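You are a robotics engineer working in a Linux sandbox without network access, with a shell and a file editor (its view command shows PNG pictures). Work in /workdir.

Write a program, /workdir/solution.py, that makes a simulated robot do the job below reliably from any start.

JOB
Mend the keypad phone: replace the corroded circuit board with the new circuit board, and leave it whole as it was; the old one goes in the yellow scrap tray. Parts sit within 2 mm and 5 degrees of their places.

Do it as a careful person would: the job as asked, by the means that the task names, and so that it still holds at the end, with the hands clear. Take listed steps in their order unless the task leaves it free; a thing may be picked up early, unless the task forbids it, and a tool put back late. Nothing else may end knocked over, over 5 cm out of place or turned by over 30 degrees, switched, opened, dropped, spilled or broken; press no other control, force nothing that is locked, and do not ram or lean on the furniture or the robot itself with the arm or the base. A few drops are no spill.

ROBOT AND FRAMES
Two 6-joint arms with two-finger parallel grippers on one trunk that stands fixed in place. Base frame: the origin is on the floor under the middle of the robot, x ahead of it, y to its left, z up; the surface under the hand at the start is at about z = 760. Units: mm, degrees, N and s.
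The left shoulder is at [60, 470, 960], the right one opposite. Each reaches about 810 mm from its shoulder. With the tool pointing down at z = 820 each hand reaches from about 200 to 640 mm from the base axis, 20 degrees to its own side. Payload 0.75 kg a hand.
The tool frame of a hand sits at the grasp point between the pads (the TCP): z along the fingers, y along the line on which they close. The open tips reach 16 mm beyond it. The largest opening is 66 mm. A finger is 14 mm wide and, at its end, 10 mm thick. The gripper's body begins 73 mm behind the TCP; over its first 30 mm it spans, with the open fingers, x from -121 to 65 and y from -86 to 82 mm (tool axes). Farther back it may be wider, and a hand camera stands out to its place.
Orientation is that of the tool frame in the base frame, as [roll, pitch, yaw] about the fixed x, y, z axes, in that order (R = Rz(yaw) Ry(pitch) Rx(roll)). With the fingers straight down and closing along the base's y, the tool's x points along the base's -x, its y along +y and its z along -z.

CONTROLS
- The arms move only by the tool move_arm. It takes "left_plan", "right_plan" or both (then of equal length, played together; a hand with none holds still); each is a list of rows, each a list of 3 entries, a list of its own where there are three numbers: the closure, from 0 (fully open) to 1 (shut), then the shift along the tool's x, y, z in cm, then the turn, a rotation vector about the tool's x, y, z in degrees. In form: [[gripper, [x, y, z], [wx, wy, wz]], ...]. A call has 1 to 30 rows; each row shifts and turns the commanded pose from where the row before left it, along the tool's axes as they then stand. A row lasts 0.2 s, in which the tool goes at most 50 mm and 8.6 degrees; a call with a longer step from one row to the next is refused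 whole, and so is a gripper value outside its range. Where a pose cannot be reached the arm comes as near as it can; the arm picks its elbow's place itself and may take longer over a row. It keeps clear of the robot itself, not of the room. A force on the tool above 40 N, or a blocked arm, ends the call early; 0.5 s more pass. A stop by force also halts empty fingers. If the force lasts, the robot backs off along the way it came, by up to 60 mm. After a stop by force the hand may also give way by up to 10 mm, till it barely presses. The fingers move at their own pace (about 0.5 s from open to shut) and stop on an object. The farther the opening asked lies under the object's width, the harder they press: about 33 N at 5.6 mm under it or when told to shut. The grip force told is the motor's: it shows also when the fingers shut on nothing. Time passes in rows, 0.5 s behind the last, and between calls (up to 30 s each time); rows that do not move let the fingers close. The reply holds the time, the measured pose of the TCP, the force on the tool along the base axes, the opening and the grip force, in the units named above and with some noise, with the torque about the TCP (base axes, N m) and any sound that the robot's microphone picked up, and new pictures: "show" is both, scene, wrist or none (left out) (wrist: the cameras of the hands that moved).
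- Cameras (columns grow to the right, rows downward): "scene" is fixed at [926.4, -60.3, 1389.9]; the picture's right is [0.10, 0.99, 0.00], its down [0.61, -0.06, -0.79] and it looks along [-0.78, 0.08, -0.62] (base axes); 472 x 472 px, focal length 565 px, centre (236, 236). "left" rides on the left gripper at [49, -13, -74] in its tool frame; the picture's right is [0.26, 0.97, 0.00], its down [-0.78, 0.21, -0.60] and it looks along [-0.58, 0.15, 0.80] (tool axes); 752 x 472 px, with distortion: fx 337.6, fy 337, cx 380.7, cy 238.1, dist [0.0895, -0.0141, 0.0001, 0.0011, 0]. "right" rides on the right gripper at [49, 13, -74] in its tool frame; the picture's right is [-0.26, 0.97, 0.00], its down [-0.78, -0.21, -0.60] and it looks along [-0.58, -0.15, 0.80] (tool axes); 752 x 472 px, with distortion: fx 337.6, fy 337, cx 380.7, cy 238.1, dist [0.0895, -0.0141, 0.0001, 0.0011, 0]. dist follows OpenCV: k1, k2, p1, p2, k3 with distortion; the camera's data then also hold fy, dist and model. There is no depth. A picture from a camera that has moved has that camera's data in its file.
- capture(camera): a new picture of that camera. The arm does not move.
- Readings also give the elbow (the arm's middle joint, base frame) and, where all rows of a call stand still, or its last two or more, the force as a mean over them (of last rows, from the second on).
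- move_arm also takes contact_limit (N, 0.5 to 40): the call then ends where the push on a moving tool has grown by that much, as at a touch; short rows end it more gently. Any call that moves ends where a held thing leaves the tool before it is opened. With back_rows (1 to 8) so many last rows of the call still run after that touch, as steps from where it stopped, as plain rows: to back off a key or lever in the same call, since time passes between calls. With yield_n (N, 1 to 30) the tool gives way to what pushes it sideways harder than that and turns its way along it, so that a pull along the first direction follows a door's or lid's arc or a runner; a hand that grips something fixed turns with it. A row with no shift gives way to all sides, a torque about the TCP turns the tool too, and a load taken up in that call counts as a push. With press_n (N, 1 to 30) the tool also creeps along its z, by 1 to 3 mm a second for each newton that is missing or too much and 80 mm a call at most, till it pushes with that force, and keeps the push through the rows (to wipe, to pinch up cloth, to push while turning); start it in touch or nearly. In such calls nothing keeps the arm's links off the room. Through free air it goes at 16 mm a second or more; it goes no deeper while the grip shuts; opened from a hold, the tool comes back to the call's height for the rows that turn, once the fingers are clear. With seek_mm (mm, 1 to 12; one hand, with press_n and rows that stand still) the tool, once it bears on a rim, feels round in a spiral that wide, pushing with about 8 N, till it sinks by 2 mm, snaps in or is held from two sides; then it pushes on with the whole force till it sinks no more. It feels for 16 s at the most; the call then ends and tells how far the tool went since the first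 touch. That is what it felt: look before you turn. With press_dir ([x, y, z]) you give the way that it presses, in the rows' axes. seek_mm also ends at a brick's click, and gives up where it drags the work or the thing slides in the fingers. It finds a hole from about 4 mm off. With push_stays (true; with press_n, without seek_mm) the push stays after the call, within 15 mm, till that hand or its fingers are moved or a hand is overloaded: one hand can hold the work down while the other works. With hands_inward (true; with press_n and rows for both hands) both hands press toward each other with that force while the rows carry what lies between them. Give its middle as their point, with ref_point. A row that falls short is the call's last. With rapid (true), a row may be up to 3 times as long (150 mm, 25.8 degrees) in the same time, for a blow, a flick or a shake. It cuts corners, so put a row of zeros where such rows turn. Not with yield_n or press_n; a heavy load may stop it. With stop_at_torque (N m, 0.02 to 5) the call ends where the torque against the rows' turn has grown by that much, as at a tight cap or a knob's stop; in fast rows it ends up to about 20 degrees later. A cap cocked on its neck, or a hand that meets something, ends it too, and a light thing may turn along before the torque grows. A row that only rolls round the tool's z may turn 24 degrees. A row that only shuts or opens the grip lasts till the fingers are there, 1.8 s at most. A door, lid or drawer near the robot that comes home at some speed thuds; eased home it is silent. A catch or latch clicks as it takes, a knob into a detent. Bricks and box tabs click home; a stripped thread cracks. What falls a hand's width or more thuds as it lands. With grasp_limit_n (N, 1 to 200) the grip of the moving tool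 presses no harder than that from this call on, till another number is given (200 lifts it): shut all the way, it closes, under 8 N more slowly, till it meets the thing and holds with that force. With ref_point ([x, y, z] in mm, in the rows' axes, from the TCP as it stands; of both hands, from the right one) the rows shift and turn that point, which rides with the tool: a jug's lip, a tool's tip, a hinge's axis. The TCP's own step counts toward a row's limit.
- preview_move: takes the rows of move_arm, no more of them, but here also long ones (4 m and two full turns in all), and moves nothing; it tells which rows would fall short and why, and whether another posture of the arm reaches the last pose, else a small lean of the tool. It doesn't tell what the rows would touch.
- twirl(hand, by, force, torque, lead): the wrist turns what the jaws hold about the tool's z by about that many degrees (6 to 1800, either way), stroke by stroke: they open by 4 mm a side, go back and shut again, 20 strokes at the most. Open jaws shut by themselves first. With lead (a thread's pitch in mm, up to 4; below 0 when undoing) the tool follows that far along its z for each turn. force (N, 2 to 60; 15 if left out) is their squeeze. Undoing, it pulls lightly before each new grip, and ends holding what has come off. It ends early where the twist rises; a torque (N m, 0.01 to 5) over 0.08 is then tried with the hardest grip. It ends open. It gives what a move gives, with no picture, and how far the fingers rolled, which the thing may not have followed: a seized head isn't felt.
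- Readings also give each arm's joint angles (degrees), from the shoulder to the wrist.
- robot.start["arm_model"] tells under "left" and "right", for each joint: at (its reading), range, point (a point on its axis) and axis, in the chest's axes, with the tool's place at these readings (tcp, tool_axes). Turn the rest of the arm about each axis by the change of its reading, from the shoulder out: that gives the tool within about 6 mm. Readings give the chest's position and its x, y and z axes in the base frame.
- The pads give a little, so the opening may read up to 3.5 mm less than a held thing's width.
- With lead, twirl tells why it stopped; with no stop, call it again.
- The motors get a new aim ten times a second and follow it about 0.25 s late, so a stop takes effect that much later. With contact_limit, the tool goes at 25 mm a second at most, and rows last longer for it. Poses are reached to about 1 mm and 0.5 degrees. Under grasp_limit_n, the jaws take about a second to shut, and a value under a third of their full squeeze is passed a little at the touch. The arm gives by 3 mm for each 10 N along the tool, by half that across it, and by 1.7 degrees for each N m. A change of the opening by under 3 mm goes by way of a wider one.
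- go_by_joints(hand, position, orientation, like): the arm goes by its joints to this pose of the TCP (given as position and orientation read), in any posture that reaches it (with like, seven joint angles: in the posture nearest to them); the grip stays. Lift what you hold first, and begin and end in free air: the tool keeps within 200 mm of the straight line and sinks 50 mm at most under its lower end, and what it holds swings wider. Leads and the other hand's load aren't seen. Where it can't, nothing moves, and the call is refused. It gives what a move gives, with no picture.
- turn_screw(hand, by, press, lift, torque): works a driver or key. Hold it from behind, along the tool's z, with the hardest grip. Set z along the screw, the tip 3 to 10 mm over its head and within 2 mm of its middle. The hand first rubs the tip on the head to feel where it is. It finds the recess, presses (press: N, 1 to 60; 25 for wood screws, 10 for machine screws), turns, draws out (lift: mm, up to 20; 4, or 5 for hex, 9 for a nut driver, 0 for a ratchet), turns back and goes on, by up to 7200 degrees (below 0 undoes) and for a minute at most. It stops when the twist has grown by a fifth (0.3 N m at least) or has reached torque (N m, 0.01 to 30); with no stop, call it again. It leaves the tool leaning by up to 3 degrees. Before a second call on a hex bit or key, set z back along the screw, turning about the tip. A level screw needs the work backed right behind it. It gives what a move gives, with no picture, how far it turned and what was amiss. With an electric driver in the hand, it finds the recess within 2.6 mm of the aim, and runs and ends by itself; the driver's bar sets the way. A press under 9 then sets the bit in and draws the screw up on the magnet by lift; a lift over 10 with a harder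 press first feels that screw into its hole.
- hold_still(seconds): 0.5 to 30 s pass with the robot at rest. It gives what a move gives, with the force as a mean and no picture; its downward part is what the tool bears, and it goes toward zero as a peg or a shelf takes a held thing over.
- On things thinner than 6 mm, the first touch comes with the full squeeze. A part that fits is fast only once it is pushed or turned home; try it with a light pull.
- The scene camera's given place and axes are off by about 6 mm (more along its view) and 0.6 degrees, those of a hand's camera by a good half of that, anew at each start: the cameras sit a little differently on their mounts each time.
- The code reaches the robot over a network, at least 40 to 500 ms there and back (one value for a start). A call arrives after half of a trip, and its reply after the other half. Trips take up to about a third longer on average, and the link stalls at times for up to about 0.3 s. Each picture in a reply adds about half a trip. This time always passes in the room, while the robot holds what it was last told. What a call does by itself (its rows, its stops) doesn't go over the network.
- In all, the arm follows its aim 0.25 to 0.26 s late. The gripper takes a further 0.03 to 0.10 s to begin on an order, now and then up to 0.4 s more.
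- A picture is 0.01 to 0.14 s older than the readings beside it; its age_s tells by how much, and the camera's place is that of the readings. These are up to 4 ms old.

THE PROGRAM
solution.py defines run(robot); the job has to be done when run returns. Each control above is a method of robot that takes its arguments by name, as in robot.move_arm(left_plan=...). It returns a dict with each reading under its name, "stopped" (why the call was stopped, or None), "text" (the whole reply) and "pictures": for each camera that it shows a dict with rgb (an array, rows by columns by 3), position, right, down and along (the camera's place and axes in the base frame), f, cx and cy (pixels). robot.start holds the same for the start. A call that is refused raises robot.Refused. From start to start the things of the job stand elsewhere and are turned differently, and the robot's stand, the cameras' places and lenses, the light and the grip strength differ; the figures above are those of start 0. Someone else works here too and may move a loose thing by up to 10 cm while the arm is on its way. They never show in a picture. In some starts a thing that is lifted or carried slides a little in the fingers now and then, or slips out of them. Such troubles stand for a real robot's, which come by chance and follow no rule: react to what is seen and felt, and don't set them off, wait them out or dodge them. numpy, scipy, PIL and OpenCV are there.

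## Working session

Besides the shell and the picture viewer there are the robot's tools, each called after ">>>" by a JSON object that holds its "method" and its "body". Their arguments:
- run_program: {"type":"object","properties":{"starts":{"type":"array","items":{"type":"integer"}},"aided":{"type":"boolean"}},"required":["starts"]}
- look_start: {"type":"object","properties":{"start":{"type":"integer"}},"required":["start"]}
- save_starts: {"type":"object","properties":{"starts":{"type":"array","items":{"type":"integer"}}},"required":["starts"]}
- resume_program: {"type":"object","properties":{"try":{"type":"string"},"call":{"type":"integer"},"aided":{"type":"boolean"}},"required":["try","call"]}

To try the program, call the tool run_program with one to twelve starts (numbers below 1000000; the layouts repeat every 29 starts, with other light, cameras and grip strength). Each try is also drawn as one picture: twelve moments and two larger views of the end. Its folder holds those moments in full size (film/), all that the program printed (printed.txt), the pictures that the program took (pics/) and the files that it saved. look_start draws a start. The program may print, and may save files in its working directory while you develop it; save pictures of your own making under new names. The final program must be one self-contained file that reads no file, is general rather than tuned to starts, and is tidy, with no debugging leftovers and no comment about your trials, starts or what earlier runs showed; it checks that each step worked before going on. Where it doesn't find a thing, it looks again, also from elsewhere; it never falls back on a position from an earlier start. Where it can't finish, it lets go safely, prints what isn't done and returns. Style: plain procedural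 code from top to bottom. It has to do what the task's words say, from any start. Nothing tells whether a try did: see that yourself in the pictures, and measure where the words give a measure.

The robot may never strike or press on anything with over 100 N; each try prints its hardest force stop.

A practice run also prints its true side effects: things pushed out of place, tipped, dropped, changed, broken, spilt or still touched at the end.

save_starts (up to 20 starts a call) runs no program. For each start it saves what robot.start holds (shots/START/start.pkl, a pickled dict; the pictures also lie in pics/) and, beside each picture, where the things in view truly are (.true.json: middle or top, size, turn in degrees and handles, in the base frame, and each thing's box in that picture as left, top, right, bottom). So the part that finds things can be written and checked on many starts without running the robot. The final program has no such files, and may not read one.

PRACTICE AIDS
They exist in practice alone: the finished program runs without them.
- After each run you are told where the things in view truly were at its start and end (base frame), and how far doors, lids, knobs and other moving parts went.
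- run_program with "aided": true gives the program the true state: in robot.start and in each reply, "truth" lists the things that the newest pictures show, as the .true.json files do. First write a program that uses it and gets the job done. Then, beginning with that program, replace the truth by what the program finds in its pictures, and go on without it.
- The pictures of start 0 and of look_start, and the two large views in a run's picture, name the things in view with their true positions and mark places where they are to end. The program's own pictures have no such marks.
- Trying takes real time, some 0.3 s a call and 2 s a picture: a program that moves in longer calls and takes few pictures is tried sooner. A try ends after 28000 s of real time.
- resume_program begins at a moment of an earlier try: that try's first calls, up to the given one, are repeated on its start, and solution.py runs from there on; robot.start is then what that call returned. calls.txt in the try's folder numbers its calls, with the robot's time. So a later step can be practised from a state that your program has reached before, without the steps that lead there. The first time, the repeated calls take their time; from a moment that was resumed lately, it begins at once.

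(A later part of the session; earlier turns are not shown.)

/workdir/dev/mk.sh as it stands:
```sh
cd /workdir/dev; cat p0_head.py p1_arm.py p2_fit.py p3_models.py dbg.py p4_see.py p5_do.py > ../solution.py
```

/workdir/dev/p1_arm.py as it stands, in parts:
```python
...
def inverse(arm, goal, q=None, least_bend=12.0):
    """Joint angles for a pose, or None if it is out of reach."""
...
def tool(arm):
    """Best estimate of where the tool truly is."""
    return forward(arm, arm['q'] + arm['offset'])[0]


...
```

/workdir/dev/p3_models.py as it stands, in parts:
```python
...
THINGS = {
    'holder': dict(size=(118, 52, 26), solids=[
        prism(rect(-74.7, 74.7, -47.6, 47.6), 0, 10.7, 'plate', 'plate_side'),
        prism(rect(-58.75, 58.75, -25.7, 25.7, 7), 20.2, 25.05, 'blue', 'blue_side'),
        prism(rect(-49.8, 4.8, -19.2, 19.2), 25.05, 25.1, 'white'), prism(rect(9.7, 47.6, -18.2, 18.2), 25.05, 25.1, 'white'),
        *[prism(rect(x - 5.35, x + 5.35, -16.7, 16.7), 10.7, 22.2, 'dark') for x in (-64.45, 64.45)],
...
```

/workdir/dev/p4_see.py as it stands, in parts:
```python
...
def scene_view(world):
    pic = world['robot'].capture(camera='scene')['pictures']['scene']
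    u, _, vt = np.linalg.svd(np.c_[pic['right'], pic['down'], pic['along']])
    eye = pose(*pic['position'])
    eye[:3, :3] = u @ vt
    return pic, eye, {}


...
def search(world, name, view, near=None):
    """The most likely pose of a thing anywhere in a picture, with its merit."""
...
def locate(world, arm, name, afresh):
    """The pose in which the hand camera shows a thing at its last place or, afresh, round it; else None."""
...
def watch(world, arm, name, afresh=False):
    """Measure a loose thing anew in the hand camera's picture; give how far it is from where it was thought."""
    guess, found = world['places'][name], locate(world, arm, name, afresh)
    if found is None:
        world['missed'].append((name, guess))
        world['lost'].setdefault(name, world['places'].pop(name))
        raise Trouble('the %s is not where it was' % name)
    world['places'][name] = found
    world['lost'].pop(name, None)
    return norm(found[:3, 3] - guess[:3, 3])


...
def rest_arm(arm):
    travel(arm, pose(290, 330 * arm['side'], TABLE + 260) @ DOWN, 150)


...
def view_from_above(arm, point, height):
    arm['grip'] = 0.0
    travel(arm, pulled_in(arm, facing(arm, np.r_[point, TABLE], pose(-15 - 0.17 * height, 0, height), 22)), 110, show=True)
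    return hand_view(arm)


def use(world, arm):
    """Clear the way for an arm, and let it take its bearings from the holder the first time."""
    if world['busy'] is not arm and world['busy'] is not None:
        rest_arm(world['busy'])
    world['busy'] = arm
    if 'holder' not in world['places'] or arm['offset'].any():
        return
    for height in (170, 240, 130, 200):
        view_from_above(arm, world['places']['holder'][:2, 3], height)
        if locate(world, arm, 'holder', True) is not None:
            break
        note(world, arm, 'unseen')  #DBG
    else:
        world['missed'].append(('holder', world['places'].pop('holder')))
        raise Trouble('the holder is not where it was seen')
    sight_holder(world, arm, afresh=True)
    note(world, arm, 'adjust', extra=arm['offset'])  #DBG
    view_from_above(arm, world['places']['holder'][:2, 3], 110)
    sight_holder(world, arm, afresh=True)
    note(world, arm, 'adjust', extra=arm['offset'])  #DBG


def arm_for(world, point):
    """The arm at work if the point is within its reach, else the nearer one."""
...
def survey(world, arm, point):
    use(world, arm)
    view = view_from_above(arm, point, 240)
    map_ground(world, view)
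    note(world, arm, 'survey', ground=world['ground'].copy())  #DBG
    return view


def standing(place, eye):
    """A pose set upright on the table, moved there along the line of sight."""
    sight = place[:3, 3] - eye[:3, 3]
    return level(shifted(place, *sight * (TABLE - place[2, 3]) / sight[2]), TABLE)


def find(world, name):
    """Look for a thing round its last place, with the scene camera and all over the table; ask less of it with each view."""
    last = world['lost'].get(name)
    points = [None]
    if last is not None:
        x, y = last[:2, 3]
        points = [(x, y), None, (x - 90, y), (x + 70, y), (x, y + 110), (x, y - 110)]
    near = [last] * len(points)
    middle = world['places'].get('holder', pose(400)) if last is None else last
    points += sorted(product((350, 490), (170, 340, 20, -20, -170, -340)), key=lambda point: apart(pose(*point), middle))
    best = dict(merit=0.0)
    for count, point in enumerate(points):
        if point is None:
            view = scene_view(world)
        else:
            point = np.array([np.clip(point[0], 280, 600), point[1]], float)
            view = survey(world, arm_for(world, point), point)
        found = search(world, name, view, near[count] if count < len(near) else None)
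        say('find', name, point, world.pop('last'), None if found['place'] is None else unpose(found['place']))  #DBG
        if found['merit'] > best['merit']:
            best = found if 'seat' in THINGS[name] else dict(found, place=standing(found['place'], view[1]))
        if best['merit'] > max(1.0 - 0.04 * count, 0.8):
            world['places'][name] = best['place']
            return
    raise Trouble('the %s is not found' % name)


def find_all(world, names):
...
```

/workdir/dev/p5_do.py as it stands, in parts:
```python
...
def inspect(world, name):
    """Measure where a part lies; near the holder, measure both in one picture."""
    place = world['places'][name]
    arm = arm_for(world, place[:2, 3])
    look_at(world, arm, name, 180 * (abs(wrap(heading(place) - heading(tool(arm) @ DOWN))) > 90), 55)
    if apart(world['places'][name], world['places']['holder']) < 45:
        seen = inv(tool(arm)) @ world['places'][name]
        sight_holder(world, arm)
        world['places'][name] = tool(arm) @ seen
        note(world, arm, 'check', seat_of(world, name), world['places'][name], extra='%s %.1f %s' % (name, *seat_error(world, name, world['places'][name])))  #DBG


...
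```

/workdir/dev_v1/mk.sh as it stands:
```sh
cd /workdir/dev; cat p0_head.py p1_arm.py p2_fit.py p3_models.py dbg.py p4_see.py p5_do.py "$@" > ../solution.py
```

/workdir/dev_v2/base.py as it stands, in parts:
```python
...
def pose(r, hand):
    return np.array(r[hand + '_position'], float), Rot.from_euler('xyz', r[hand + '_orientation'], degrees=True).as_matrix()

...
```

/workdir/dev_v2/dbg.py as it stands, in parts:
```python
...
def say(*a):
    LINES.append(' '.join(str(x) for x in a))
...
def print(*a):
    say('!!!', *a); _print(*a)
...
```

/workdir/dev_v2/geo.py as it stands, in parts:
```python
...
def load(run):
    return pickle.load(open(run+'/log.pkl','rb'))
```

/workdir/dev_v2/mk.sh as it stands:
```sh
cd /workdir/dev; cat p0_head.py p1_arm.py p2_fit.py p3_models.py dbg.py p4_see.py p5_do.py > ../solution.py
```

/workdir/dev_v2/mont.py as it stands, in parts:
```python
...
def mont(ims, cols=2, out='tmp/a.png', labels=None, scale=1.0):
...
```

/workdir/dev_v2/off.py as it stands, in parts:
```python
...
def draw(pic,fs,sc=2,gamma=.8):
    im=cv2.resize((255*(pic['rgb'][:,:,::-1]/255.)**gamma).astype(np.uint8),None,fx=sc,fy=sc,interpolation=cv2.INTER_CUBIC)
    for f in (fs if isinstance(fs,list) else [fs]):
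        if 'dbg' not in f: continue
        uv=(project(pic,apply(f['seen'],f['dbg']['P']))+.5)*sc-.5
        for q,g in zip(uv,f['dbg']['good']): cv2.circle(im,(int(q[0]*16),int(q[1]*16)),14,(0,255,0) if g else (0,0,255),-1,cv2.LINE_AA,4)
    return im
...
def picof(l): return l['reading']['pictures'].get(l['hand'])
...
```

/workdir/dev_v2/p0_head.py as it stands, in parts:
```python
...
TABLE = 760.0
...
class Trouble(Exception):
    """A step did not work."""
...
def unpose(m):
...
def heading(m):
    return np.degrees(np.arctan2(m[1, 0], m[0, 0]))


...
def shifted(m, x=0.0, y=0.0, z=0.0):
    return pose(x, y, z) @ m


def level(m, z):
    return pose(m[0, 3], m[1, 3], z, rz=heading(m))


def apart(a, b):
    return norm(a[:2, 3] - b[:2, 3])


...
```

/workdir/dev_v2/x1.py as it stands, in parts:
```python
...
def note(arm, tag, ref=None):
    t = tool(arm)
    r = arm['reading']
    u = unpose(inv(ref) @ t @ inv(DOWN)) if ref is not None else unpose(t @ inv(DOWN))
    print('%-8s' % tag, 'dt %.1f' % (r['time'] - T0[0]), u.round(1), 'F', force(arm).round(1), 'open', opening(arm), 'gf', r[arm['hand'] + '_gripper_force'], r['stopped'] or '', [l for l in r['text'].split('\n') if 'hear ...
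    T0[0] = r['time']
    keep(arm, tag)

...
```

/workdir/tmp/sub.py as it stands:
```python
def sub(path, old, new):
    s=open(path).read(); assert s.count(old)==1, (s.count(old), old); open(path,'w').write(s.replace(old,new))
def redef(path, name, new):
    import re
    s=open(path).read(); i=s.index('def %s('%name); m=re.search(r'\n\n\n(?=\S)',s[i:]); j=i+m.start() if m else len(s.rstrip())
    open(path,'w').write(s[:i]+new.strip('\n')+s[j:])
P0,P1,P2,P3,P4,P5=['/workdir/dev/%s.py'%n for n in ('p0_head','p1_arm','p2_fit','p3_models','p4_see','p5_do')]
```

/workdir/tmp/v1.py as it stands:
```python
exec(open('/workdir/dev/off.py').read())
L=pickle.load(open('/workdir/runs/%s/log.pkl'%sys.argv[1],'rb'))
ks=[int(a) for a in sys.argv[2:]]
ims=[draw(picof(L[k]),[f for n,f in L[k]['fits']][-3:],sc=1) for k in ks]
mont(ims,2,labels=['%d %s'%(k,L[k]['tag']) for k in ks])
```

```bash
cd /workdir; python - <<'E'
exec(open('/workdir/tmp/sub.py').read())
redef(P4,'sight_holder','''
def lose(world, name):
    """Give up a thing's place, so that it is looked for anew."""
    world['missed'].append((name, world['places'].pop(name)))
    world['lost'].setdefault(name, world['missed'][-1][1])
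    raise Trouble('the %s is not where it was' % name)


def sight_holder(world, arm, afresh=False):
    """Correct the arm's readings by what its camera sees of the holder."""
    holder, found = world['places']['holder'], locate(world, arm, 'holder', afresh)
    if found is None and afresh:
        lose(world, 'holder')
    if found is None:
        raise Trouble('the holder is not seen')
    if arm['offset'].any() and apart(found, holder) > 25:
        world['places']['holder'] = level(found, TABLE)
        raise Trouble('the holder has moved')
    if abs(heading(inv(holder) @ found)) > 90:
        holder = world['places']['holder'] = holder @ pose(rz=180)
    q = inverse(arm, holder @ inv(found) @ tool(arm), arm['q'] + arm['offset'], least_bend=3)
    if q is None or np.abs(q - arm['q']).max() > 20:
        raise Trouble('the view of the holder does not agree with the arm')
    arm['offset'] = q - arm['q']
''')
sub(P4,"""        world['missed'].append((name, guess))
        world['lost'].setdefault(name, world['places'].pop(name))
        raise Trouble('the %s is not where it was' % name)
""","""        lose(world, name)
""")
redef(P4,'use','''
def use(world, arm):
    """Clear the way for an arm, and let it take its bearings from the holder the first time."""
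    if world['busy'] is not arm and world['busy'] is not None:
        rest_arm(world['busy'])
    world['busy'] = arm
    if 'holder' not in world['places'] or arm['offset'].any():
        return
    for heights in (170, 240, 130, 200), (110, 140):
        for height in heights:
            view_from_above(arm, world['places']['holder'][:2, 3], height)
            if locate(world, arm, 'holder', True) is not None:
                break
            note(world, arm, 'unseen')  #DBG
        sight_holder(world, arm, afresh=True)
        note(world, arm, 'adjust', extra=arm['offset'])  #DBG
''')
redef(P4,'find','''
def find(world, name):
    """Look for a thing round its last place, with the scene camera and all over the table; ask less of it with each view."""
    last = world['lost'].get(name)
    middle = world['places'].get('holder', pose(400)) if last is None else last
    tour = sorted((pose(x, y) for x in (350, 490) for y in (170, 340, 0, -170, -340)), key=lambda place: apart(place, middle))
    stops = [(None, None)] + [(place, None) for place in tour]
    if last is not None:
        stops[:0] = [(last, last), (None, last)] + [(shifted(last, *way), last) for way in ((-90, 0), (70, 0), (0, 110), (0, -110))]
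    best = dict(merit=0.0)
    for count, (over, near) in enumerate(stops):
        if over is None:
            view = scene_view(world)
        else:
            point = np.array([np.clip(over[0, 3], 280, 620), over[1, 3]])
            view = survey(world, arm_for(world, point), point)
        found = search(world, name, view, near)
        say('find', name, over is not None and point, world.pop('last'), None if found['place'] is None else unpose(found['place']))  #DBG
        if found['merit'] > max(best['merit'], 0.55):
            best = found if 'seat' in THINGS[name] else dict(found, place=standing(found['place'], view[1]))
            if over is None or apart(over, best['place']) > 50:
                stops.insert(count + 1, (best['place'], best['place']))
        if best['merit'] > max(1.0 - 0.04 * count, 0.8):
            world['places'][name] = best['place']
            return
    raise Trouble('the %s is not found' % name)
''')
E
sh dev/mk.sh; python -c "import solution"
```

```text
(no output)
```

>>> {"method": "run_program", "body": {"starts": [16,28,29,32,33,34]}}

```text
start 16: the program ran to its end; ended at 633 s after 184 calls; force stops 0; side effects: none; picture: runs/033_start16/film.png
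truly, at the start (base frame, mm): new circuit board middle [436.0, 197.0, 770.0], turned 12.0 degrees; inner frame middle [450.0, 50.0, 792.0], turned -90.0 degrees; blue back cover middle [450.0, 50.0, 798.0], turned -90.0 degrees; yellow scrap tray top [450.0, -115.0, 764.0], turned -90.0 degrees; board rest middle [492.0, 196.0, 765.0], turned -66.0 degrees; keypad phone holder middle [450.0, 50.0, 774.0], turned -90.0 degrees; yellow scrap tray middle [450.0, -115.0, 771.0], turned -90.0 degrees; charging plug middle [523.0, -280.0, 763.0], turned -90.0 degrees; charging cable middle [491.0, -363.0, 763.0]
truly, at the end (base frame, mm): inner frame middle [451.0, 50.0, 792.0], turned -90.0 degrees; blue back cover middle [451.0, 50.0, 798.0], turned -90.0 degrees; corroded circuit board middle [448.0, -116.0, 767.0], turned -90.0 degrees; yellow scrap tray top [450.0, -115.0, 764.0], turned -90.0 degrees; charging cable middle [491.0, -363.0, 763.0]; charging plug middle [523.0, -280.0, 763.0], turned -90.0 degrees; board rest middle [492.0, 196.0, 765.0], turned -66.0 degrees; yellow scrap tray middle [450.0, -115.0, 771.0], turned -90.0 degrees; keypad phone holder middle [451.0, 50.0, 774.0], turned -90.0 degrees; bench charger middle [590.0, -510.0, 777.0], turned -90.0 degrees
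The phone is mended and the old board is in the tray.

start 28: the program ran to its end; ended at 990 s after 193 calls; force stops 0; side effects: none; picture: runs/033_start28/film.png
truly, at the start (base frame, mm): new circuit board middle [333.0, 112.0, 772.0], turned -141.0 degrees; inner frame middle [350.0, -50.0, 792.0], turned -90.0 degrees; blue back cover middle [350.0, -50.0, 798.0], turned -90.0 degrees; yellow scrap tray top [350.0, -215.0, 764.0], turned -90.0 degrees; yellow scrap tray middle [350.0, -215.0, 771.0], turned -90.0 degrees; board rest middle [291.0, 95.0, 765.0], turned -59.0 degrees; charging plug middle [423.0, -380.0, 763.0], turned -90.0 degrees; keypad phone holder middle [350.0, -50.0, 774.0], turned -90.0 degrees; phone with a flat battery middle [550.0, -310.0, 764.0], turned 90.0 degrees; spare battery middle [565.0, -240.0, 763.0], turned -90.0 degrees; spare battery middle [565.0, -175.0, 763.0], turned -90.0 degrees; charging cable middle [391.0, -463.0, 763.0]; spare battery middle [565.0, -110.0, 763.0], turned -90.0 degrees
truly, at the end (base frame, mm): new circuit board middle [333.0, 112.0, 772.0], turned -141.0 degrees; keypad phone battery middle [481.0, -161.0, 764.0], turned -90.0 degrees; inner frame middle [522.0, -392.0, 765.0], turned -91.0 degrees; blue back cover middle [404.0, -310.0, 765.0], turned -90.0 degrees; corroded circuit board middle [349.0, -216.0, 767.0], turned -88.0 degrees; yellow scrap tray top [350.0, -215.0, 764.0], turned -90.0 degrees; yellow scrap tray middle [350.0, -215.0, 771.0], turned -90.0 degrees; charging plug middle [423.0, -380.0, 763.0], turned -90.0 degrees; charging cable middle [391.0, -463.0, 763.0]; board rest middle [291.0, 95.0, 765.0], turned -59.0 degrees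; phone with a flat battery middle [550.0, -310.0, 764.0], turned 90.0 degrees; keypad phone holder middle [350.0, -50.0, 774.0], turned -90.0 degrees; spare battery middle [565.0, -240.0, 763.0], turned -90.0 degrees; spare battery middle [565.0, -175.0, 763.0], turned -90.0 degrees; bench charger middle [490.0, -610.0, 777.0], turned -90.0 degrees; spare battery middle [565.0, -110.0, 763.0], turned -90.0 degrees
truly, parts that move: warming plate key slides from 0 (shut) to 2 (open) mm: -0 at the start, -0 to -0 on the way, -0 at the end
no bare place is seen for the new board
no bare place is seen for the new board
no bare place is seen for the new board
no bare place is seen for the new board
no bare place is seen for the new board
no bare place is seen for the new board
no bare place is seen for the new board
no bare place is seen for the new board
no bare place is seen for the new board
no bare place is seen for the new board
no bare place is seen for the new board
no bare place is seen for the new board
no bare place is seen for the new board
no bare place is seen for the new board
the new board could not be moved to its place
Not done: fit the new board and close the phone

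start 29: the program ran to its end; ended at 615 s after 195 calls; force stops 0; side effects: none; picture: runs/033_start29/film.png
truly, at the start (base frame, mm): new circuit board middle [463.0, 188.0, 765.0], turned 151.0 degrees; inner frame middle [350.0, -50.0, 792.0], turned -90.0 degrees; blue back cover middle [350.0, -50.0, 798.0], turned -90.0 degrees; yellow scrap tray top [350.0, -215.0, 764.0], turned -90.0 degrees; board rest middle [430.0, 102.0, 765.0], turned -63.0 degrees; keypad phone holder middle [350.0, -50.0, 774.0], turned -90.0 degrees; yellow scrap tray middle [350.0, -215.0, 771.0], turned -90.0 degrees; spare battery middle [565.0, -110.0, 763.0], turned -90.0 degrees; spare battery middle [565.0, -175.0, 763.0], turned -90.0 degrees
truly, at the end (base frame, mm): new circuit board middle [350.0, -50.0, 789.0], turned -90.0 degrees; inner frame middle [350.0, -50.0, 792.0], turned -90.0 degrees; blue back cover middle [350.0, -50.0, 798.0], turned -90.0 degrees; corroded circuit board middle [351.0, -215.0, 767.0], turned -90.0 degrees; yellow scrap tray top [350.0, -216.0, 764.0], turned -89.0 degrees; yellow scrap tray middle [350.0, -216.0, 771.0], turned -89.0 degrees; charging plug middle [423.0, -380.0, 763.0], turned -90.0 degrees; charging cable middle [391.0, -463.0, 763.0]; phone with a flat battery middle [550.0, -310.0, 764.0], turned 90.0 degrees; board rest middle [430.0, 102.0, 765.0], turned -63.0 degrees; keypad phone holder middle [350.0, -50.0, 774.0], turned -90.0 degrees; spare battery middle [565.0, -240.0, 763.0], turned -90.0 degrees; spare battery middle [565.0, -175.0, 763.0], turned -90.0 degrees; bench charger middle [490.0, -610.0, 777.0], turned -90.0 degrees; spare battery middle [565.0, -110.0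, 763.0], turned -90.0 degrees
truly, parts that move: warming plate key slides from 0 (shut) to 2 (open) mm: -0 at the start, -0 to -0 on the way, -0 at the end
the fingers missed the frame
the fingers missed the frame
The phone is mended and the old board is in the tray.

start 32: the program ran to its end; ended at 516 s after 160 calls; force stops 0; side effects: none; picture: runs/033_start32/film.png
truly, at the start (base frame, mm): new circuit board middle [366.0, 192.0, 772.0], turned 136.0 degrees; inner frame middle [350.0, 50.0, 792.0], turned -90.0 degrees; blue back cover middle [350.0, 50.0, 798.0], turned -90.0 degrees; yellow scrap tray top [350.0, -115.0, 764.0], turned -90.0 degrees; yellow scrap tray middle [350.0, -115.0, 771.0], turned -90.0 degrees; keypad phone holder middle [350.0, 50.0, 774.0], turned -90.0 degrees; board rest middle [409.0, 217.0, 765.0], turned -92.0 degrees; charging plug middle [423.0, -280.0, 763.0], turned -90.0 degrees; spare battery middle [565.0, -75.0, 763.0], turned -90.0 degrees; spare battery middle [565.0, -10.0, 763.0], turned -90.0 degrees; spare battery middle [565.0, -140.0, 763.0], turned -90.0 degrees; phone with a flat battery middle [550.0, -210.0, 764.0], turned 90.0 degrees; charging cable middle [391.0, -363.0, 763.0]
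truly, at the end (base frame, mm): inner frame middle [350.0, 49.0, 792.0], turned -90.0 degrees; blue back cover middle [350.0, 49.0, 798.0], turned -90.0 degrees; corroded circuit board middle [352.0, -114.0, 767.0], turned -91.0 degrees; yellow scrap tray top [350.0, -115.0, 764.0], turned -90.0 degrees; charging cable middle [391.0, -363.0, 763.0]; charging plug middle [423.0, -280.0, 763.0], turned -90.0 degrees; board rest middle [408.0, 217.0, 765.0], turned -92.0 degrees; yellow scrap tray middle [350.0, -115.0, 771.0], turned -90.0 degrees; bench charger middle [490.0, -510.0, 777.0], turned -90.0 degrees; phone with a flat battery middle [550.0, -210.0, 764.0], turned 90.0 degrees; keypad phone holder middle [350.0, 49.0, 774.0], turned -90.0 degrees; warming plate key middle [610.0, -440.0, 788.0], slid to -0.0 (shut 0.0, open 2.0); spare battery middle [565.0, -140.0, 763.0], turned -90.0 degrees; screen warming plate middle [680.0, -370.0, 797.0], turned -90.0 degrees
truly, parts that move: warming plate key slides from 0 (shut) to 2 (open) mm: -0 at the start, -0 to -0 on the way, -0 at the end
the left hand was stopped: stopped in row 10 (left hand): the held thing left the tool; the commanded pose is now the measured one
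the left hand was stopped: stopped in row 10 (left hand): the held thing left the tool; the commanded pose is now the measured one
something is in the way of the fingers beside the battery
The phone is mended and the old board is in the tray.

start 33: the program ran to its end; ended at 1550 s after 268 calls; force stops 0; side effects: none; picture: runs/033_start33/film.png
truly, at the start (base frame, mm): new circuit board middle [444.0, 224.0, 769.0], turned -42.0 degrees; inner frame middle [350.0, 50.0, 792.0], turned -90.0 degrees; blue back cover middle [350.0, 50.0, 798.0], turned -90.0 degrees; yellow scrap tray top [350.0, -115.0, 764.0], turned -90.0 degrees; yellow scrap tray middle [350.0, -115.0, 771.0], turned -90.0 degrees; keypad phone holder middle [350.0, 50.0, 774.0], turned -90.0 degrees; board rest middle [443.0, 170.0, 765.0], turned -110.0 degrees; spare battery middle [565.0, -75.0, 763.0], turned -90.0 degrees; spare battery middle [565.0, -10.0, 763.0], turned -90.0 degrees; charging plug middle [423.0, -280.0, 763.0], turned -90.0 degrees; spare battery middle [565.0, -140.0, 763.0], turned -90.0 degrees; phone with a flat battery middle [550.0, -210.0, 764.0], turned 90.0 degrees; charging cable middle [391.0, -363.0, 763.0]
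truly, at the end (base frame, mm): new circuit board middle [444.0, 224.0, 769.0], turned -42.0 degrees; keypad phone battery middle [337.0, 225.0, 764.0], turned -91.0 degrees; inner frame middle [374.0, 108.0, 775.0], turned -86.0 degrees; blue back cover middle [316.0, 129.0, 774.0], turned 98.0 degrees; corroded circuit board middle [351.0, 49.0, 789.0], turned -90.0 degrees; yellow scrap tray top [350.0, -115.0, 764.0], turned -90.0 degrees; charging cable middle [391.0, -363.0, 763.0]; charging plug middle [423.0, -280.0, 763.0], turned -90.0 degrees; yellow scrap tray middle [350.0, -115.0, 771.0], turned -90.0 degrees; board rest middle [443.0, 170.0, 765.0], turned -110.0 degrees; bench charger middle [490.0, -510.0, 777.0], turned -90.0 degrees; keypad phone holder middle [350.0, 49.0, 774.0], turned -90.0 degrees; phone with a flat battery middle [550.0, -210.0, 764.0], turned 90.0 degrees; warming plate key middle [610.0, -440.0, 788.0], slid to -0.0 (shut 0.0, open 2.0); spare battery middle [565.0, -140.0, 763.0], turned -90.0 degrees
truly, parts that move: warming plate key slides from 0 (shut) to 2 (open) mm: -0 at the start, -0 to -0 on the way, -0 at the end
the left hand was stopped: stopped in row 10 (left hand): the held thing left the tool; the commanded pose is now the measured one
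the left hand was stopped: stopped in row 8 (left hand): the held thing left the tool; the commanded pose is now the measured one
the fingers missed the frame
the fingers missed the frame
the fingers missed the frame
the left hand cannot reach [512.  69. 787.]
the fingers missed the frame
the fingers missed the frame
the fingers missed the frame
the left hand cannot reach [513.  72. 786.]
the frame is not where it was
the frame is not found
the frame is not found
the frame is not found
the frame is not found
the frame could not be moved to its place
Not done: open the phone; put the old board in the tray; fit the new board and close the phone

start 34: the program ran to its end; ended at 469 s after 161 calls; force stops 0; side effects: none; picture: runs/033_start34/film.png
truly, at the start (base frame, mm): new circuit board middle [472.0, 174.0, 768.0], turned 139.0 degrees; inner frame middle [450.0, -50.0, 792.0], turned -90.0 degrees; blue back cover middle [450.0, -50.0, 798.0], turned -90.0 degrees; yellow scrap tray top [450.0, -215.0, 764.0], turned -90.0 degrees; board rest middle [425.0, 102.0, 765.0], turned -73.0 degrees; yellow scrap tray middle [450.0, -215.0, 771.0], turned -90.0 degrees; keypad phone holder middle [450.0, -50.0, 774.0], turned -90.0 degrees; charging plug middle [523.0, -380.0, 763.0], turned -90.0 degrees; spare battery middle [665.0, -175.0, 763.0], turned -90.0 degrees; spare battery middle [665.0, -110.0, 763.0], turned -90.0 degrees
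truly, at the end (base frame, mm): new circuit board middle [450.0, -50.0, 789.0], turned -90.0 degrees; keypad phone battery middle [434.0, -50.0, 797.0], turned -90.0 degrees; inner frame middle [450.0, -50.0, 792.0], turned -90.0 degrees; blue back cover middle [450.0, -50.0, 798.0], turned -90.0 degrees; corroded circuit board middle [453.0, -214.0, 767.0], turned -90.0 degrees; yellow scrap tray top [450.0, -215.0, 764.0], turned -90.0 degrees; yellow scrap tray middle [450.0, -215.0, 771.0], turned -90.0 degrees; charging plug middle [523.0, -380.0, 763.0], turned -90.0 degrees; charging cable middle [491.0, -463.0, 763.0]; board rest middle [425.0, 102.0, 765.0], turned -73.0 degrees; keypad phone holder middle [450.0, -50.0, 774.0], turned -90.0 degrees; phone with a flat battery middle [650.0, -310.0, 764.0], turned 90.0 degrees
truly, parts that move: warming plate key slides from 0 (shut) to 2 (open) mm: -0 at the start, -0 to -0 on the way, -0 at the end
something is in the way of the fingers beside the battery
The phone is mended and the old board is in the tray.
```

```bash
cd /workdir; sed -n '9,62p' runs/033_start33/trace.txt | cut -c1-165 | tr -s ' '
```

```text
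 2 71 l survey [ 266.9 202.8 1002. -0.1 -0.5 -52.6] F [ 1. -3. 1.] o 65.7 
 3 78 l look [-35.7 1.6 81.6 0.5 0.2 0.2] F [0. 0. 0.] o 65.7 hol 0.95/0.81 cover moved 0 slope 0.0
 4 83 l take24 [ 2.2 0.6 21.5 0.2 0. 0.2] F [ 1. -2. 0.] o 65.7 hol 0.95/0.81 
 5 86 l take0 [ 2.2 -1.1 -0.6 -0.1 0.1 0.2] F [ 1. -1. -1.] o 65.7 hol 0.95/0.74 
 heard: pop 88
 6 88 l grip [354.7 58.7 813.2 0. 0.1 1. ] F [ 1. -1. 1.] o 52.3 
 7 91 l lift [354.5 58.4 826.2 0. 0.3 0.9] F [ 1. -1. 0.] o 52.3 cov 0.91/0.75 [ 2.8 0.1 -1.1 0.2 0.3 0.3]
spot [300. 162.5] 0.0
 8 98 l lower [ 0.9 -1.2 0.8 -0.4 -0.8 0.4] F [-1. 1. 0.] o 52.0 stopped in row 8 ( cov 0.89/0.74 
 9 104 l look [-34.4 -2.4 55.4 0. -0.7 0. ] F [ 0. -1. -1.] o 64.0 cov 0.94/0.80 cover moved 1 slope 0.6
PLAN battery aside left 0 0 table 4.0 short 0.0
 10 111 l survey [ 292.3 272.3 1000. -0.1 0.1 -40.3] F [ 1. -1. 0.] o 64.0 
 11 118 l look [-23. -0.3 84.7 0.2 0. 0.1] F [0. 0. 0.] o 50.0 hol 0.96/0.86 battery moved 0 slope 0.0
 12 123 l take23 [ 0.7 1.7 22.4 0.4 0.1 0. ] F [-2. 4. -1.] o 50.0 hol 0.95/0.89 
 13 126 l take0 [ 1.6 -0.6 -0.6 -0.1 0.2 0.1] F [ 1. -2. -1.] o 50.0 hol 0.95/0.87 
 14 128 l grip [337.4 58.1 813. 0. 0.2 0.8] F [0. 0. 0.] o 38.8 
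 15 131 l lift [336.7 59.8 825.4 0.5 0.4 0.7] F [-1. 2. 0.] o 38.8 bat 0.84/0.83 [ 1.3 0.1 -0.6 0.2 0.4 0.1]
spot [330. 240.] 0.0
!!! the left hand was stopped: stopped in row 10 (left hand): the held thing left the tool; the commanded pose is now the measured one
 16 141 l survey [294.3 213.2 998.1 0.2 0. -47.6] F [ 1. -1. 0.] o 65.5 
find battery [331.6 172.8] bat m1.16 0.90/0.90 [335.9 119.6 769.1 -0.8 -0.6 -0.3]
PLAN battery aside left 0 0 table 11.8 short 4.6
 17 156 l survey [ 290.8 272.8 1001. -0.2 -0.6 -40.7] F [ 2. -3. 1.] o 65.5 
 18 163 l look [-21.4 -4.2 80.1 5.2 0.1 0.5] F [ 0. -1. 0.] o 50.0 bat 0.85/0.87 battery moved 3 slope 5.1
 19 165 l take23 [ 1.3 -1.1 23.9 0. 0.2 0. ] F [ 2. -1. 0.] o 50.0 bat 0.88/0.87 
 20 168 l take0 [2.8 1.6 1.7 0.1 0. 0.2] F [-1. 2. 0.] o 49.5 bat 0.89/0.83 
 21 170 l take0 [ 2.4 1.6 0.6 0. -0.1 0.4] F [ 3. 1. -1.] o 49.7 bat 0.89/0.84 
 22 172 l grip [333.6 120.5 792.1 -5.3 -0.4 -0.8] F [ 0. -1. 0.] o 39.1 
 23 175 l lift [332.4 121.1 806. -5.3 -0.2 -0.8] F [ 0. -1. -1.] o 39.1 bat 0.86/0.80 [ 2.2 0. 0. -0.7 -0.2 0.3]
spot [330. 240.] 0.0
 24 183 l lower [ 2.4 -4.8 -0.7 -0.4 -0.2 -0.3] F [0. 1. 5.] o 39.1 stopped in row 10 bat 0.91/0.84 
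 25 190 l look [-21.4 -1.6 56.4 0. -0.6 -0.5] F [0. 0. 0.] o 50.0 bat 0.88/0.88 battery moved 1 slope 0.5
PLAN frame aside left -18 0 table 4.0 short 0.0
 26 197 l survey [360.4 361.7 999.4 -0.1 0.1 -19.7] F [-1. 0. -2.] o 66.1 
 27 205 l look [-36.1 1.6 82.6 0.4 0.2 -0.4] F [-1. 0. 0.] o 62.7 hol 0.97/0.83 frame moved 0 slope 0.0
 28 209 l take23 [ 1.2 -0.3 22. 0. 0. 0.4] F [ 0. 1. -1.] o 62.7 hol 0.95/0.83 
 29 212 l take0 [ 2.3 -1.4 0.2 -0.2 0. 0.3] F [ 1. -3. -1.] o 62.7 hol 0.93/0.79 
 30 215 l grip [336.8 58.2 806.3 0. 0.2 1. ] F [0. 0. 0.] o 51.3 
 heard: pop 217
 31 217 l lift [336.2 59. 819.4 0.4 0.4 1. ] F [ 0. 0. -1.] o 51.3 fra 0.94/0.80 [2. 0.2 0.3 0.5 0.2 0.2]
spot [415. 322.5] 29.999999999999996
!!! the left hand was stopped: stopped in row 8 (left hand): the held thing left the tool; the commanded pose is now the measured one
 32 228 l survey [333.8 185.5 999.3 -0.1 -0.2 -46.1] F [0. 0. 0.] o 65.8 
find frame [373.4 145.8] fra m0.92 0.81/0.71 [354. 107.8 774.8 -19.9 4.1 0. ]
find frame False fra m0.61 0.57/0.44 [387.5 62.6 788.8 -19. 2.4 76.5]
 33 243 l survey [252.1 192. 999.7 0. -0.2 -55.4] F [ 2. -4. 1.] o 65.8 
find frame [283.4 145.8] fra m0.92 0.80/0.69 [355.2 109.6 767.7 -18.6 1.9 2.4]
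 34 251 l survey [397.1 184.3 999.4 -0.1 0.4 -40.4] F [ 0. 1. -1.] o 65.8 
find frame [443.4 145.8] fra m0.99 0.83/0.79 [356.3 105.3 771.3 -16.3 2.7 0.1]
PLAN frame aside left -18 0 table 23.8 short 9.4
 35 261 l survey [ 458.9 336.5 1000.3 -0.3 -0.1 -18.4] F [-1. 0. -1.] o 65.8 
 36 268 l look [-35.5 -44.6 73.5 31. -0.1 -0.9] F [-2. 1. -1.] o 63.3 fra 0.82/0.77 frame moved 2 slope 31.0
 37 272 l take23 [ 2.6 -4.3 23.9 0.4 -0.5 -0.4] F [ 1. 0. -1.] o 63.3 fra 0.73/0.77 
 38 274 l take8 [-0.2 -0.4 8.3 0.1 -0.1 -0.2] F [-1. 1. -1.] o 63.3 fra 0.74/0.81 
```

```bash
cd /workdir; sed -n '63,112p' runs/033_start33/trace.txt | cut -c1-135 | tr -s ' ' | grep -v "survey\|take2"; python tmp/v1.py 033_start33 16 32 36 40 41 48
```

```text
 39 277 l take0 [-0.7 0.4 2.5 0.1 0. 0.2] F [-2. 2. 0.] o 63.3 fra 0.76/0.80 
 40 279 l take0 [-0.1 -0.4 2.2 0. -0.2 0.3] F [-3. 4. 4.] o 62.9 fra 0.74/0.81 
 41 281 l take0 [ 0.4 -0.9 1.9 -0.1 0. -0.2] F [-2. 2. 0.] o 63.1 fra 0.74/0.82 
 42 284 l grip [373.7 121. 795. -31.6 0. 0.5] F [-1. 1. 1.] o 45.7 
!!! the fingers missed the frame
find frame [354.6 108.7] fra m0.86 0.75/0.74 [355.7 104.6 773.8 -21.2 3.8 -0.1]
find frame False fra m0.63 0.60/0.32 [302.3 53.6 766.7 -14.7 -6. -80.8]
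find frame [280. 108.7] fra m0.84 0.75/0.73 [355.5 105.6 769.9 -25.4 2.6 0.8]
find frame [424.6 108.7] fra m0.87 0.70/0.73 [357.7 102.9 768.2 -9.7 0.5 0.4]
find frame [357.7 102.9] fra m0.87 0.76/0.74 [355.7 104.6 772.8 -21.6 3.5 0.1]
PLAN frame aside left -18 0 table 44.4 short 17.6
 48 351 l look [-35.2 -43.2 68.3 32.2 0.6 0.6] F [0. 2. 0.] o 62.9 fra 0.83/0.75 frame moved 3 slope 31.9
 50 358 l take0 [-1.2 1.5 1.5 -0.2 0.6 0. ] F [-2. 1. 1.] o 62.9 fra 0.77/0.79 
 51 360 l grip [373.1 119.2 795.3 -29.8 1.2 0.8] F [-1. 0. 1.] o 0.2 
!!! the fingers missed the frame
find frame [354.8 106.7] fra m0.89 0.79/0.74 [355.9 104.7 770.7 -23.4 2.5 0.4]
find frame False fra m0.61 0.59/0.41 [387.9 61.4 789.4 -20.7 3.4 77.3]
find frame [280. 106.7] fra m0.86 0.77/0.72 [355.6 105.7 769.7 -25.6 2.4 0.9]
find frame [424.8 106.7] fra m0.87 0.69/0.79 [358.6 104.5 778. -4.8 -9.6 0.9]
PLAN frame aside left 18 0 table 27.2 short 7.9
 56 420 l look [-35.5 -44.9 73.4 32.2 0.2 -0.4] F [-1. 1. 0.] o 62.9 fra 0.82/0.77 frame moved 1 slope 31.9
 58 427 l take0 [-2.3 1.9 1.4 0.5 0.9 0.2] F [-1. 2. 0.] o 62.9 fra 0.78/0.78 
 59 429 l take0 [ 2.2 -0.9 1.3 -0.2 -0.5 0.2] F [0. 1. 0.] o 62.9 fra 0.79/0.78 
 60 431 l grip [374.1 118.9 793.7 -27.7 1.4 1.5] F [1. 0. 0.] o 45.4 
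!!! the fingers missed the frame
find frame [355.5 106.5] fra m0.88 0.79/0.73 [354.3 104. 770.8 -24. 2.4 0.6]
find frame False fra m0.64 0.65/0.31 [319.3 39. 791.7 -19.9 -4.6 -80.5]
find frame [280. 106.5] fra m0.85 0.76/0.73 [353.9 105.6 770.3 -25.8 2.4 1.1]
find frame [425.5 106.5] fra m0.92 0.74/0.79 [357.7 106.4 784. -0. -11.8 1.8]
PLAN frame aside left 18 180 table 12.0 short 3.9
 65 484 l look [ 37.9 -42.5 86. 0.1 46.8 -172.4] F [-1. 1. -1.] o 62.7 fra 0.73/0.74 frame moved 15 slope 30.0
 67 494 l touch [360.3 102.1 830.4 0.1 0.1 -50.8] F [-1. 0. 0.] o 66.4 fra 0.80/0.70 fra 0.86/0.73 [354.3 102.5 771.8 -30.3 
 68 499 l touch [ 1.6 2.2 11.9 0. -0.4 0.5] F [2. 0. 5.] o 19.8 stopped in row 1 ( 
 69 503 l slid [ -2.8 -11.8 4.8 -0.4 0.1 -1.9] F [-11. 8. 13.] o 20.4 
```

View /workdir/tmp/a.png

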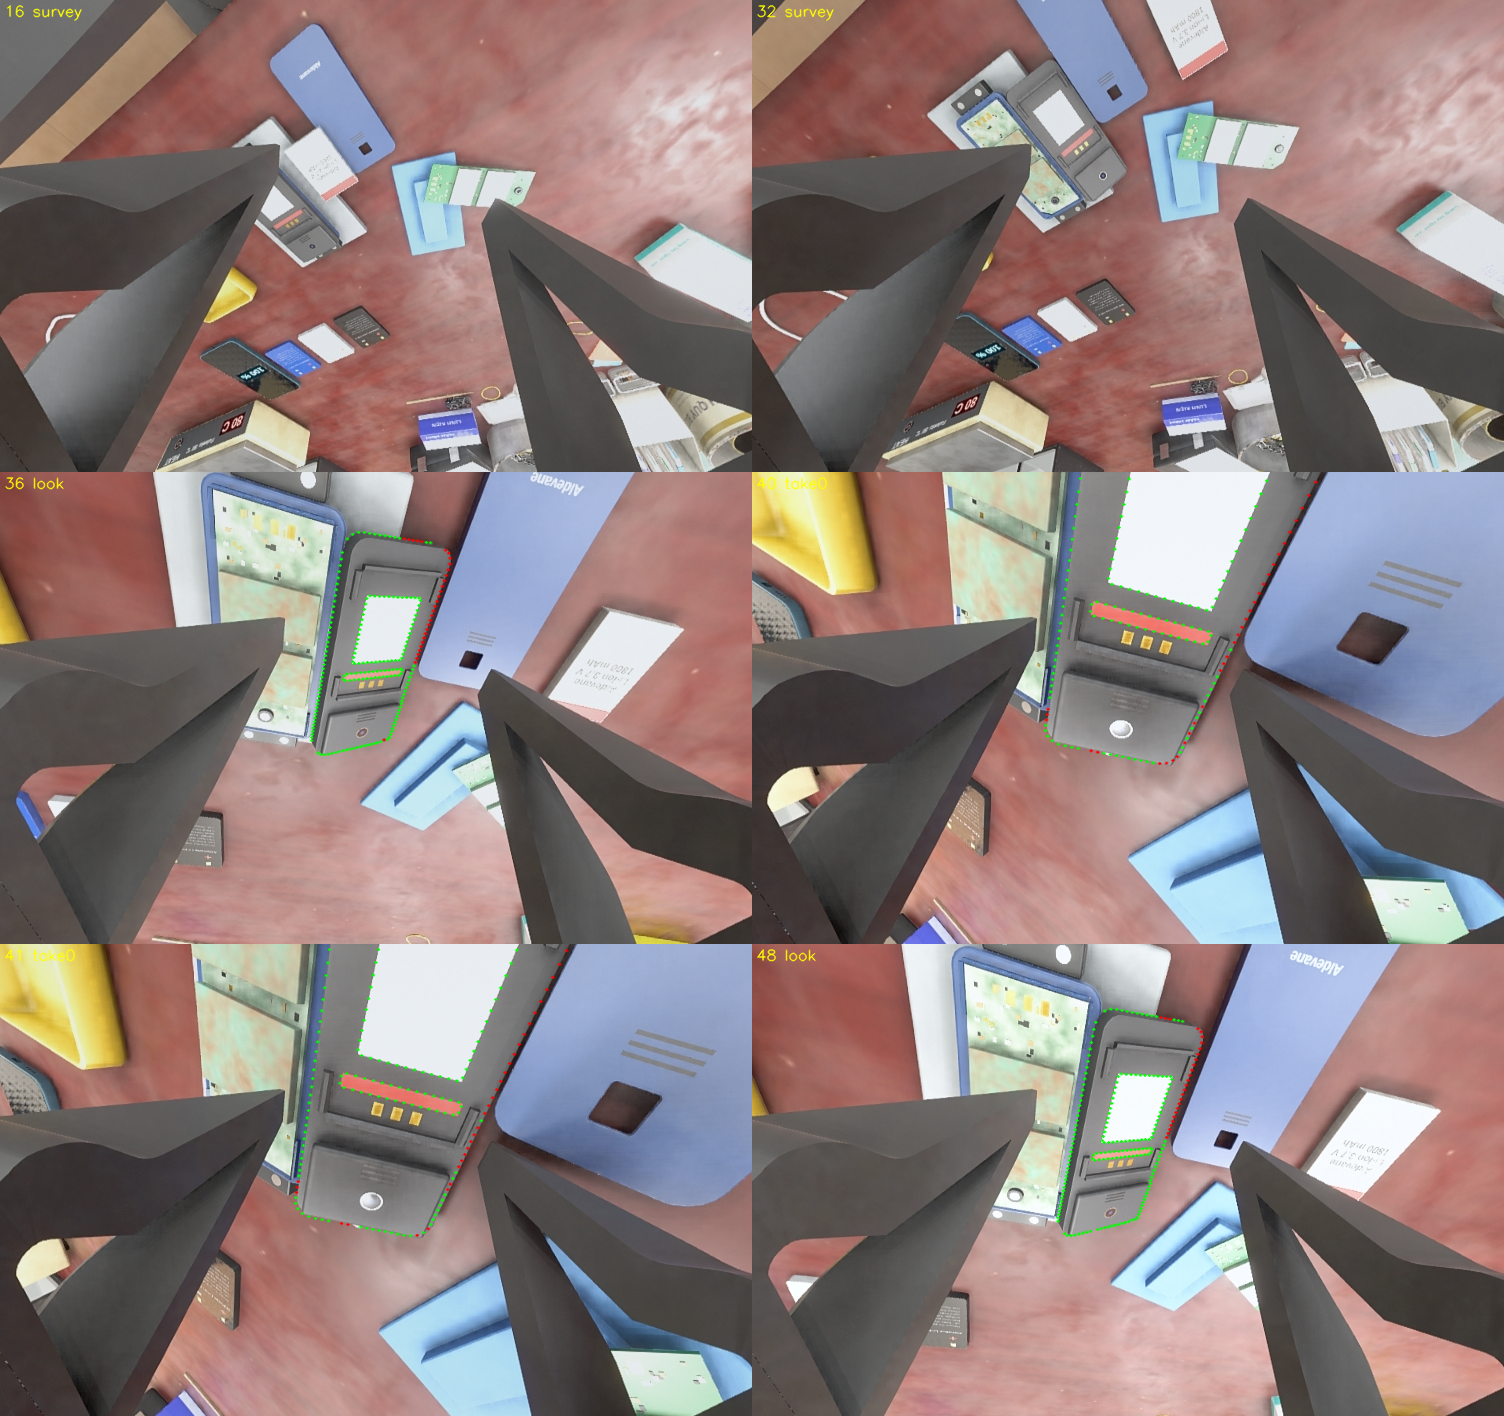

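```bash
cd /workdir; sed -n '113,175p' runs/033_start33/trace.txt | cut -c1-135 | tr -s ' ' | grep -v "survey\|take[28]\|^find" | head -24; echo; grep -A12 "left the tool" runs/033_start32/trace.txt | grep -v "survey\|take2" | cut -c1-125 | tr -s ' ' | head -14; grep -B3 "in the way" runs/033_start3[24]/trace.txt -h | cut -c1-125 | tr -s ' '; grep -B4 "missed" runs/033_start29/trace.txt | cut -c1-125 | tr -s ' '
```

```text
PLAN frame aside left 18 0 table 5.6 short 1.7
 71 518 l look [-16.9 -35.9 76.8 20. 0.1 -3.6] F [0. 1. 0.] o 63.0 fra 0.36/0.48 fra m0.92 0.80/0.71 res 0.90/0.79 fra 0.80/
 73 530 l touch [361.6 110.8 832.5 0. -0.1 -50.4] F [-1. 1. 0.] o 65.9 fra 0.76/0.72 fra 0.68/0.68 [356.8 112.3 767.3 -20. 
 74 536 l touch [ 4.5 0.3 5.1 0.2 -0.9 0. ] F [-1. 2. 6.] o 20.0 stopped in row 6 ( 
!!! the left hand cannot reach [512. 69. 787.]
PLAN frame aside left 18 0 table 20.0 short 7.5
 76 552 l look [-37.6 -27.6 79.6 17.3 -0.9 -0.9] F [-1. 0. -1.] o 63.0 fra 0.89/0.73 frame moved 5 slope 17.1
 78 558 l take0 [0.2 1.4 0.3 0.3 0.2 0.2] F [-3. 3. 2.] o 62.7 fra 0.81/0.69 
 79 560 l grip [374.3 125.5 790.9 -17. 1.9 4.5] F [0. 0. 0.] o 45.3 
!!! the fingers missed the frame
PLAN frame aside left -18 0 table 4.0 short 1.3
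 82 593 l look [-28. -40.1 97. 17.2 0. -4.9] F [-1. 2. -1.] o 62.9 fra 0.37/0.51 fra m0.94 0.81/0.70 frame moved 26 slope
PLAN frame aside left 18 180 table 7.9 short 2.2
 84 613 l look [ 32.5 -22. 76.3 -1. -30.5 176.5] F [-2. 2. -1.] o 62.7 fra 0.74/0.67 frame moved 3 slope 19.0
 87 621 l take0 [-0.6 -0.9 0.4 -0.1 0.1 -0.1] F [-1. 1. -1.] o 62.7 fra 0.61/0.70 
 88 623 l grip [ 373.8 127.5 789.9 0.4 -27.8 -173.1] F [0. 0. 0.] o 45.2 
!!! the fingers missed the frame
PLAN frame aside left 18 0 table 8.1 short 1.1
 91 652 l look [-38.5 -25.7 85.2 17.1 -0.4 -0.3] F [-1. 1. 0.] o 63.0 fra 0.82/0.69 res 0.91/0.75 fra 0.82/0.70 frame moved 
 93 659 l take0 [-1.4 0.4 0.1 0.1 1.2 0.1] F [-1. 0. 0.] o 63.0 fra 0.77/0.69 
 94 661 l grip [374.8 126.3 791. -16.7 3.3 3.7] F [0. 0. 0.] o 45.6 
!!! the fingers missed the frame
PLAN frame aside left 18 180 table 9.1 short 0.2
 97 691 l look [ 32. -19.8 82.1 -1. -23.9 178.2] F [-1. 0. 0.] o 63.0 fra 0.76/0.72 frame moved 2 slope 14.9

!!! the left hand was stopped: stopped in row 10 (left hand): the held thing left the tool; the commanded pose is now the mea
find battery [280. 161.2] bat m1.13 0.87/0.93 [262.5 148.6 755.7 3.4 -1.3 0.6]
 19 168 l look [-21.5 -2.4 52.4 0. 0.3 0. ] F [0. 0. 0.] o 49.6 bat 0.88/0.86 battery moved 7 slope 0.2
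PLAN frame aside left -18 0 table 4.0 short 0.0
 22 192 l look [-36.1 1.1 78.6 0.6 0.5 -0.2] F [ 0. -1. -1.] o 62.6 hol 0.97/0.83 frame moved 0 slope 0.0
 24 199 l take0 [-0.1 1.1 -2.8 0.4 0.4 0. ] F [ 1. 0. -1.] o 62.6 hol 0.90/0.78 
 25 201 l take0 [ 1.2 -0.9 0. -0.2 -0.2 0. ] F [ 2. -3. -1.] o 62.6 hol 0.92/0.79 
 26 203 l grip [315.9 49.4 806.5 -0.2 -0.1 -0.2] F [1. 0. 0.] o 51.0 
 heard: pop 206
--
!!! the left hand was stopped: stopped in row 10 (left hand): the held thing left the tool; the commanded pose is now the mea
find battery [309.9 59.8] bat m1.12 0.84/0.95 [279.8 132.5 760.6 0.2 -0.7 6.2]
PLAN battery seat left 0 0 direct 0.0 short 0.0
 80 416 l look [-23.6 -6.6 87.9 -0.4 -0.5 -0.3] F [ 1. -2. 0.] o 49.6 bat 0.88/0.89 battery moved 6 slope 0.4
 82 421 l take0 [ 1.7 -1.5 6.7 -0.6 0. -0.2] F [-2. 5. 13.] o 48.6 bat 0.92/0.88 
 83 422 l take23 [-0.6 1.6 19.6 0.3 0.1 0.5] F [0. 0. 0.] o 49.6 bat 0.91/0.91 
 84 425 l take0 [ 0.6 -1.8 6.8 -0.5 -0.2 -0.4] F [-3. 7. 16.] o 48.6 bat 0.91/0.87 
!!! something is in the way of the fingers beside the battery
--
 84 378 r take23 [-1.3 -2.5 13.2 -0.9 0.4 -0.3] F [ 0. -1. 0.] o 49.5 bat 0.92/0.95 
 85 380 r take8 [ 0.9 1.3 8.5 0.2 -0.1 -0.1] F [0. 0. 0.] o 49.5 bat 0.92/0.93 
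 86 381 r take0 [ 1.6 2. 6.5 0.6 -0.4 0. ] F [-1. -2. 10.] o 49.1 bat 0.92/0.93 
!!! something is in the way of the fingers beside the battery
 66 347 r take0 [ 0.3 2.4 2.1 0. 0. -0.1] F [0. 0. 0.] o 63.0 fra 0.77/0.82 
 67 349 r take0 [ 1.2 1.7 2. 0.1 -0.2 -0.1] F [0. 0. 0.] o 63.0 fra 0.77/0.82 
 68 351 r take0 [ 1.2 1.7 1.8 0.2 -0.2 0. ] F [ 1. 0. -1.] o 63.0 fra 0.75/0.83 
 69 354 r grip [ 511.8 -397.2 781.1 -1.6 0.7 -0.8] F [1. 0. 0.] o 0.0 
!!! the fingers missed the frame
--
 72 380 r look [-39.3 -6.1 93.4 2. 0.9 2. ] F [-2. 0. -1.] o 63.1 fra 0.70/0.83 frame moved 8 slope 2.1
 73 383 r take23 [-1.5 -0.7 25.5 0.3 -1.5 -0.6] F [-1. 0. 0.] o 63.1 fra 0.75/0.83 
 74 385 r take0 [ 0.1 -0.3 1.6 -0.4 0.3 -0.3] F [-1. 0. 0.] o 63.1 fra 0.84/0.82 
 75 387 r grip [ 511. -409.9 781.2 -2.5 1.2 1.1] F [-1. 0. 0.] o 0.0 
!!! the fingers missed the frame
```

```bash
cd /workdir; python - <<'E'
exec(open('/workdir/dev/off.py').read())
L=pickle.load(open('/workdir/runs/033_start29/log.pkl','rb'))
ims=[]
for k,box in ((68,(230,0,606,236)),(74,(230,0,606,236)),(68,(230,150,606,386)),(72,(230,0,606,236))):
    im=draw(picof(L[k]),[f for n,f in L[k]['fits']][-1:],sc=2,gamma=.6); x0,y0,x1,y1=[2*v for v in box]; ims.append(im[y0:y1,x0:x1].copy())
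mont(ims,2,labels=['68','74','68','72'])
for k in (63,65,68,72,74,78,79,80): print(k,L[k]['tag'],unpose(L[k]['places']['frame']) if 'frame' in L[k]['places'] else None)
E
grep -n -A12 "missed" runs/033_start29/trace.txt | tail -12 | cut -c1-130 | tr -s ' '
```

```text
63 check [ 528.94 -399.93  758.87   -1.17   -1.48   -0.89]
65 take23 [ 527.39 -399.92  757.79   -2.54    1.15   -0.98]
68 take0 [ 527.87 -399.9   757.34   -1.86    1.06   -0.71]
72 look [ 528.17 -411.13  758.62   -2.01   -0.41    0.44]
74 take0 [ 527.88 -410.06  757.19   -2.11    1.06    1.38]
78 look [ 529.33 -430.44  759.54   -1.54    0.02    5.33]
79 take23 [ 528.97 -429.28  757.1    -1.94    0.03    5.13]
80 take0 [ 529.68 -429.15  756.9    -1.89    0.52    5.03]
102- 76 394 r survey [ 472.8 -417.3 1000.6 0. -0.1 7.2] F [1. 0. 0.] o 65.8 
103-find frame [ 527.9 -410.1] fra m0.98 0.75/0.84 [ 524.4 -430.3 771.9 -1.3 3.4 4.5]
104-find frame False fra m0.68 0.74/0.45 [ 351.4 -52.8 789.1 -10.5 9. -177.5]
105-PLAN frame seat right 0 0 table 4.5 short 0.0
106- 77 411 r survey [ 215. -149.6 999.3 -0.5 -0.3 64.2] F [-1. -2. -1.] o 65.8 
107- 78 419 r look [-41.3 -0.4 97.9 1.7 0. -0.8] F [0. 0. 0.] o 62.9 fra 0.73/0.80 frame moved 13 slope 1.5
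108- 79 422 r take23 [-0.5 -1.7 25.7 0.7 0.1 0.2] F [0. 0. 0.] o 62.9 fra 0.78/0.84 
109- 80 425 r take0 [ 0. -0.2 1.7 -0.2 -0.6 0.2] F [0. 1. 0.] o 62.9 fra 0.74/0.86 
110- 81 426 r take0 [-0.4 0.3 1.2 -0.1 0. 0. ] F [-1. 0. 0.] o 62.9 fra 0.73/0.85 
111- 82 428 r grip [ 530.1 -427.8 778.1 -1.8 0.5 5.1] F [1. 0. 0.] o 51.2 
112- 83 431 r lift [ 528.9 -427.8 791.8 -1.8 0.9 4.9] F [ 0. 0. -1.] o 51.2 fra 0.75/0.82 [0.5 0.4 1.5 0.6 0.4 0.3]
113-spot [ 247.5 -157.5] -90.0
```

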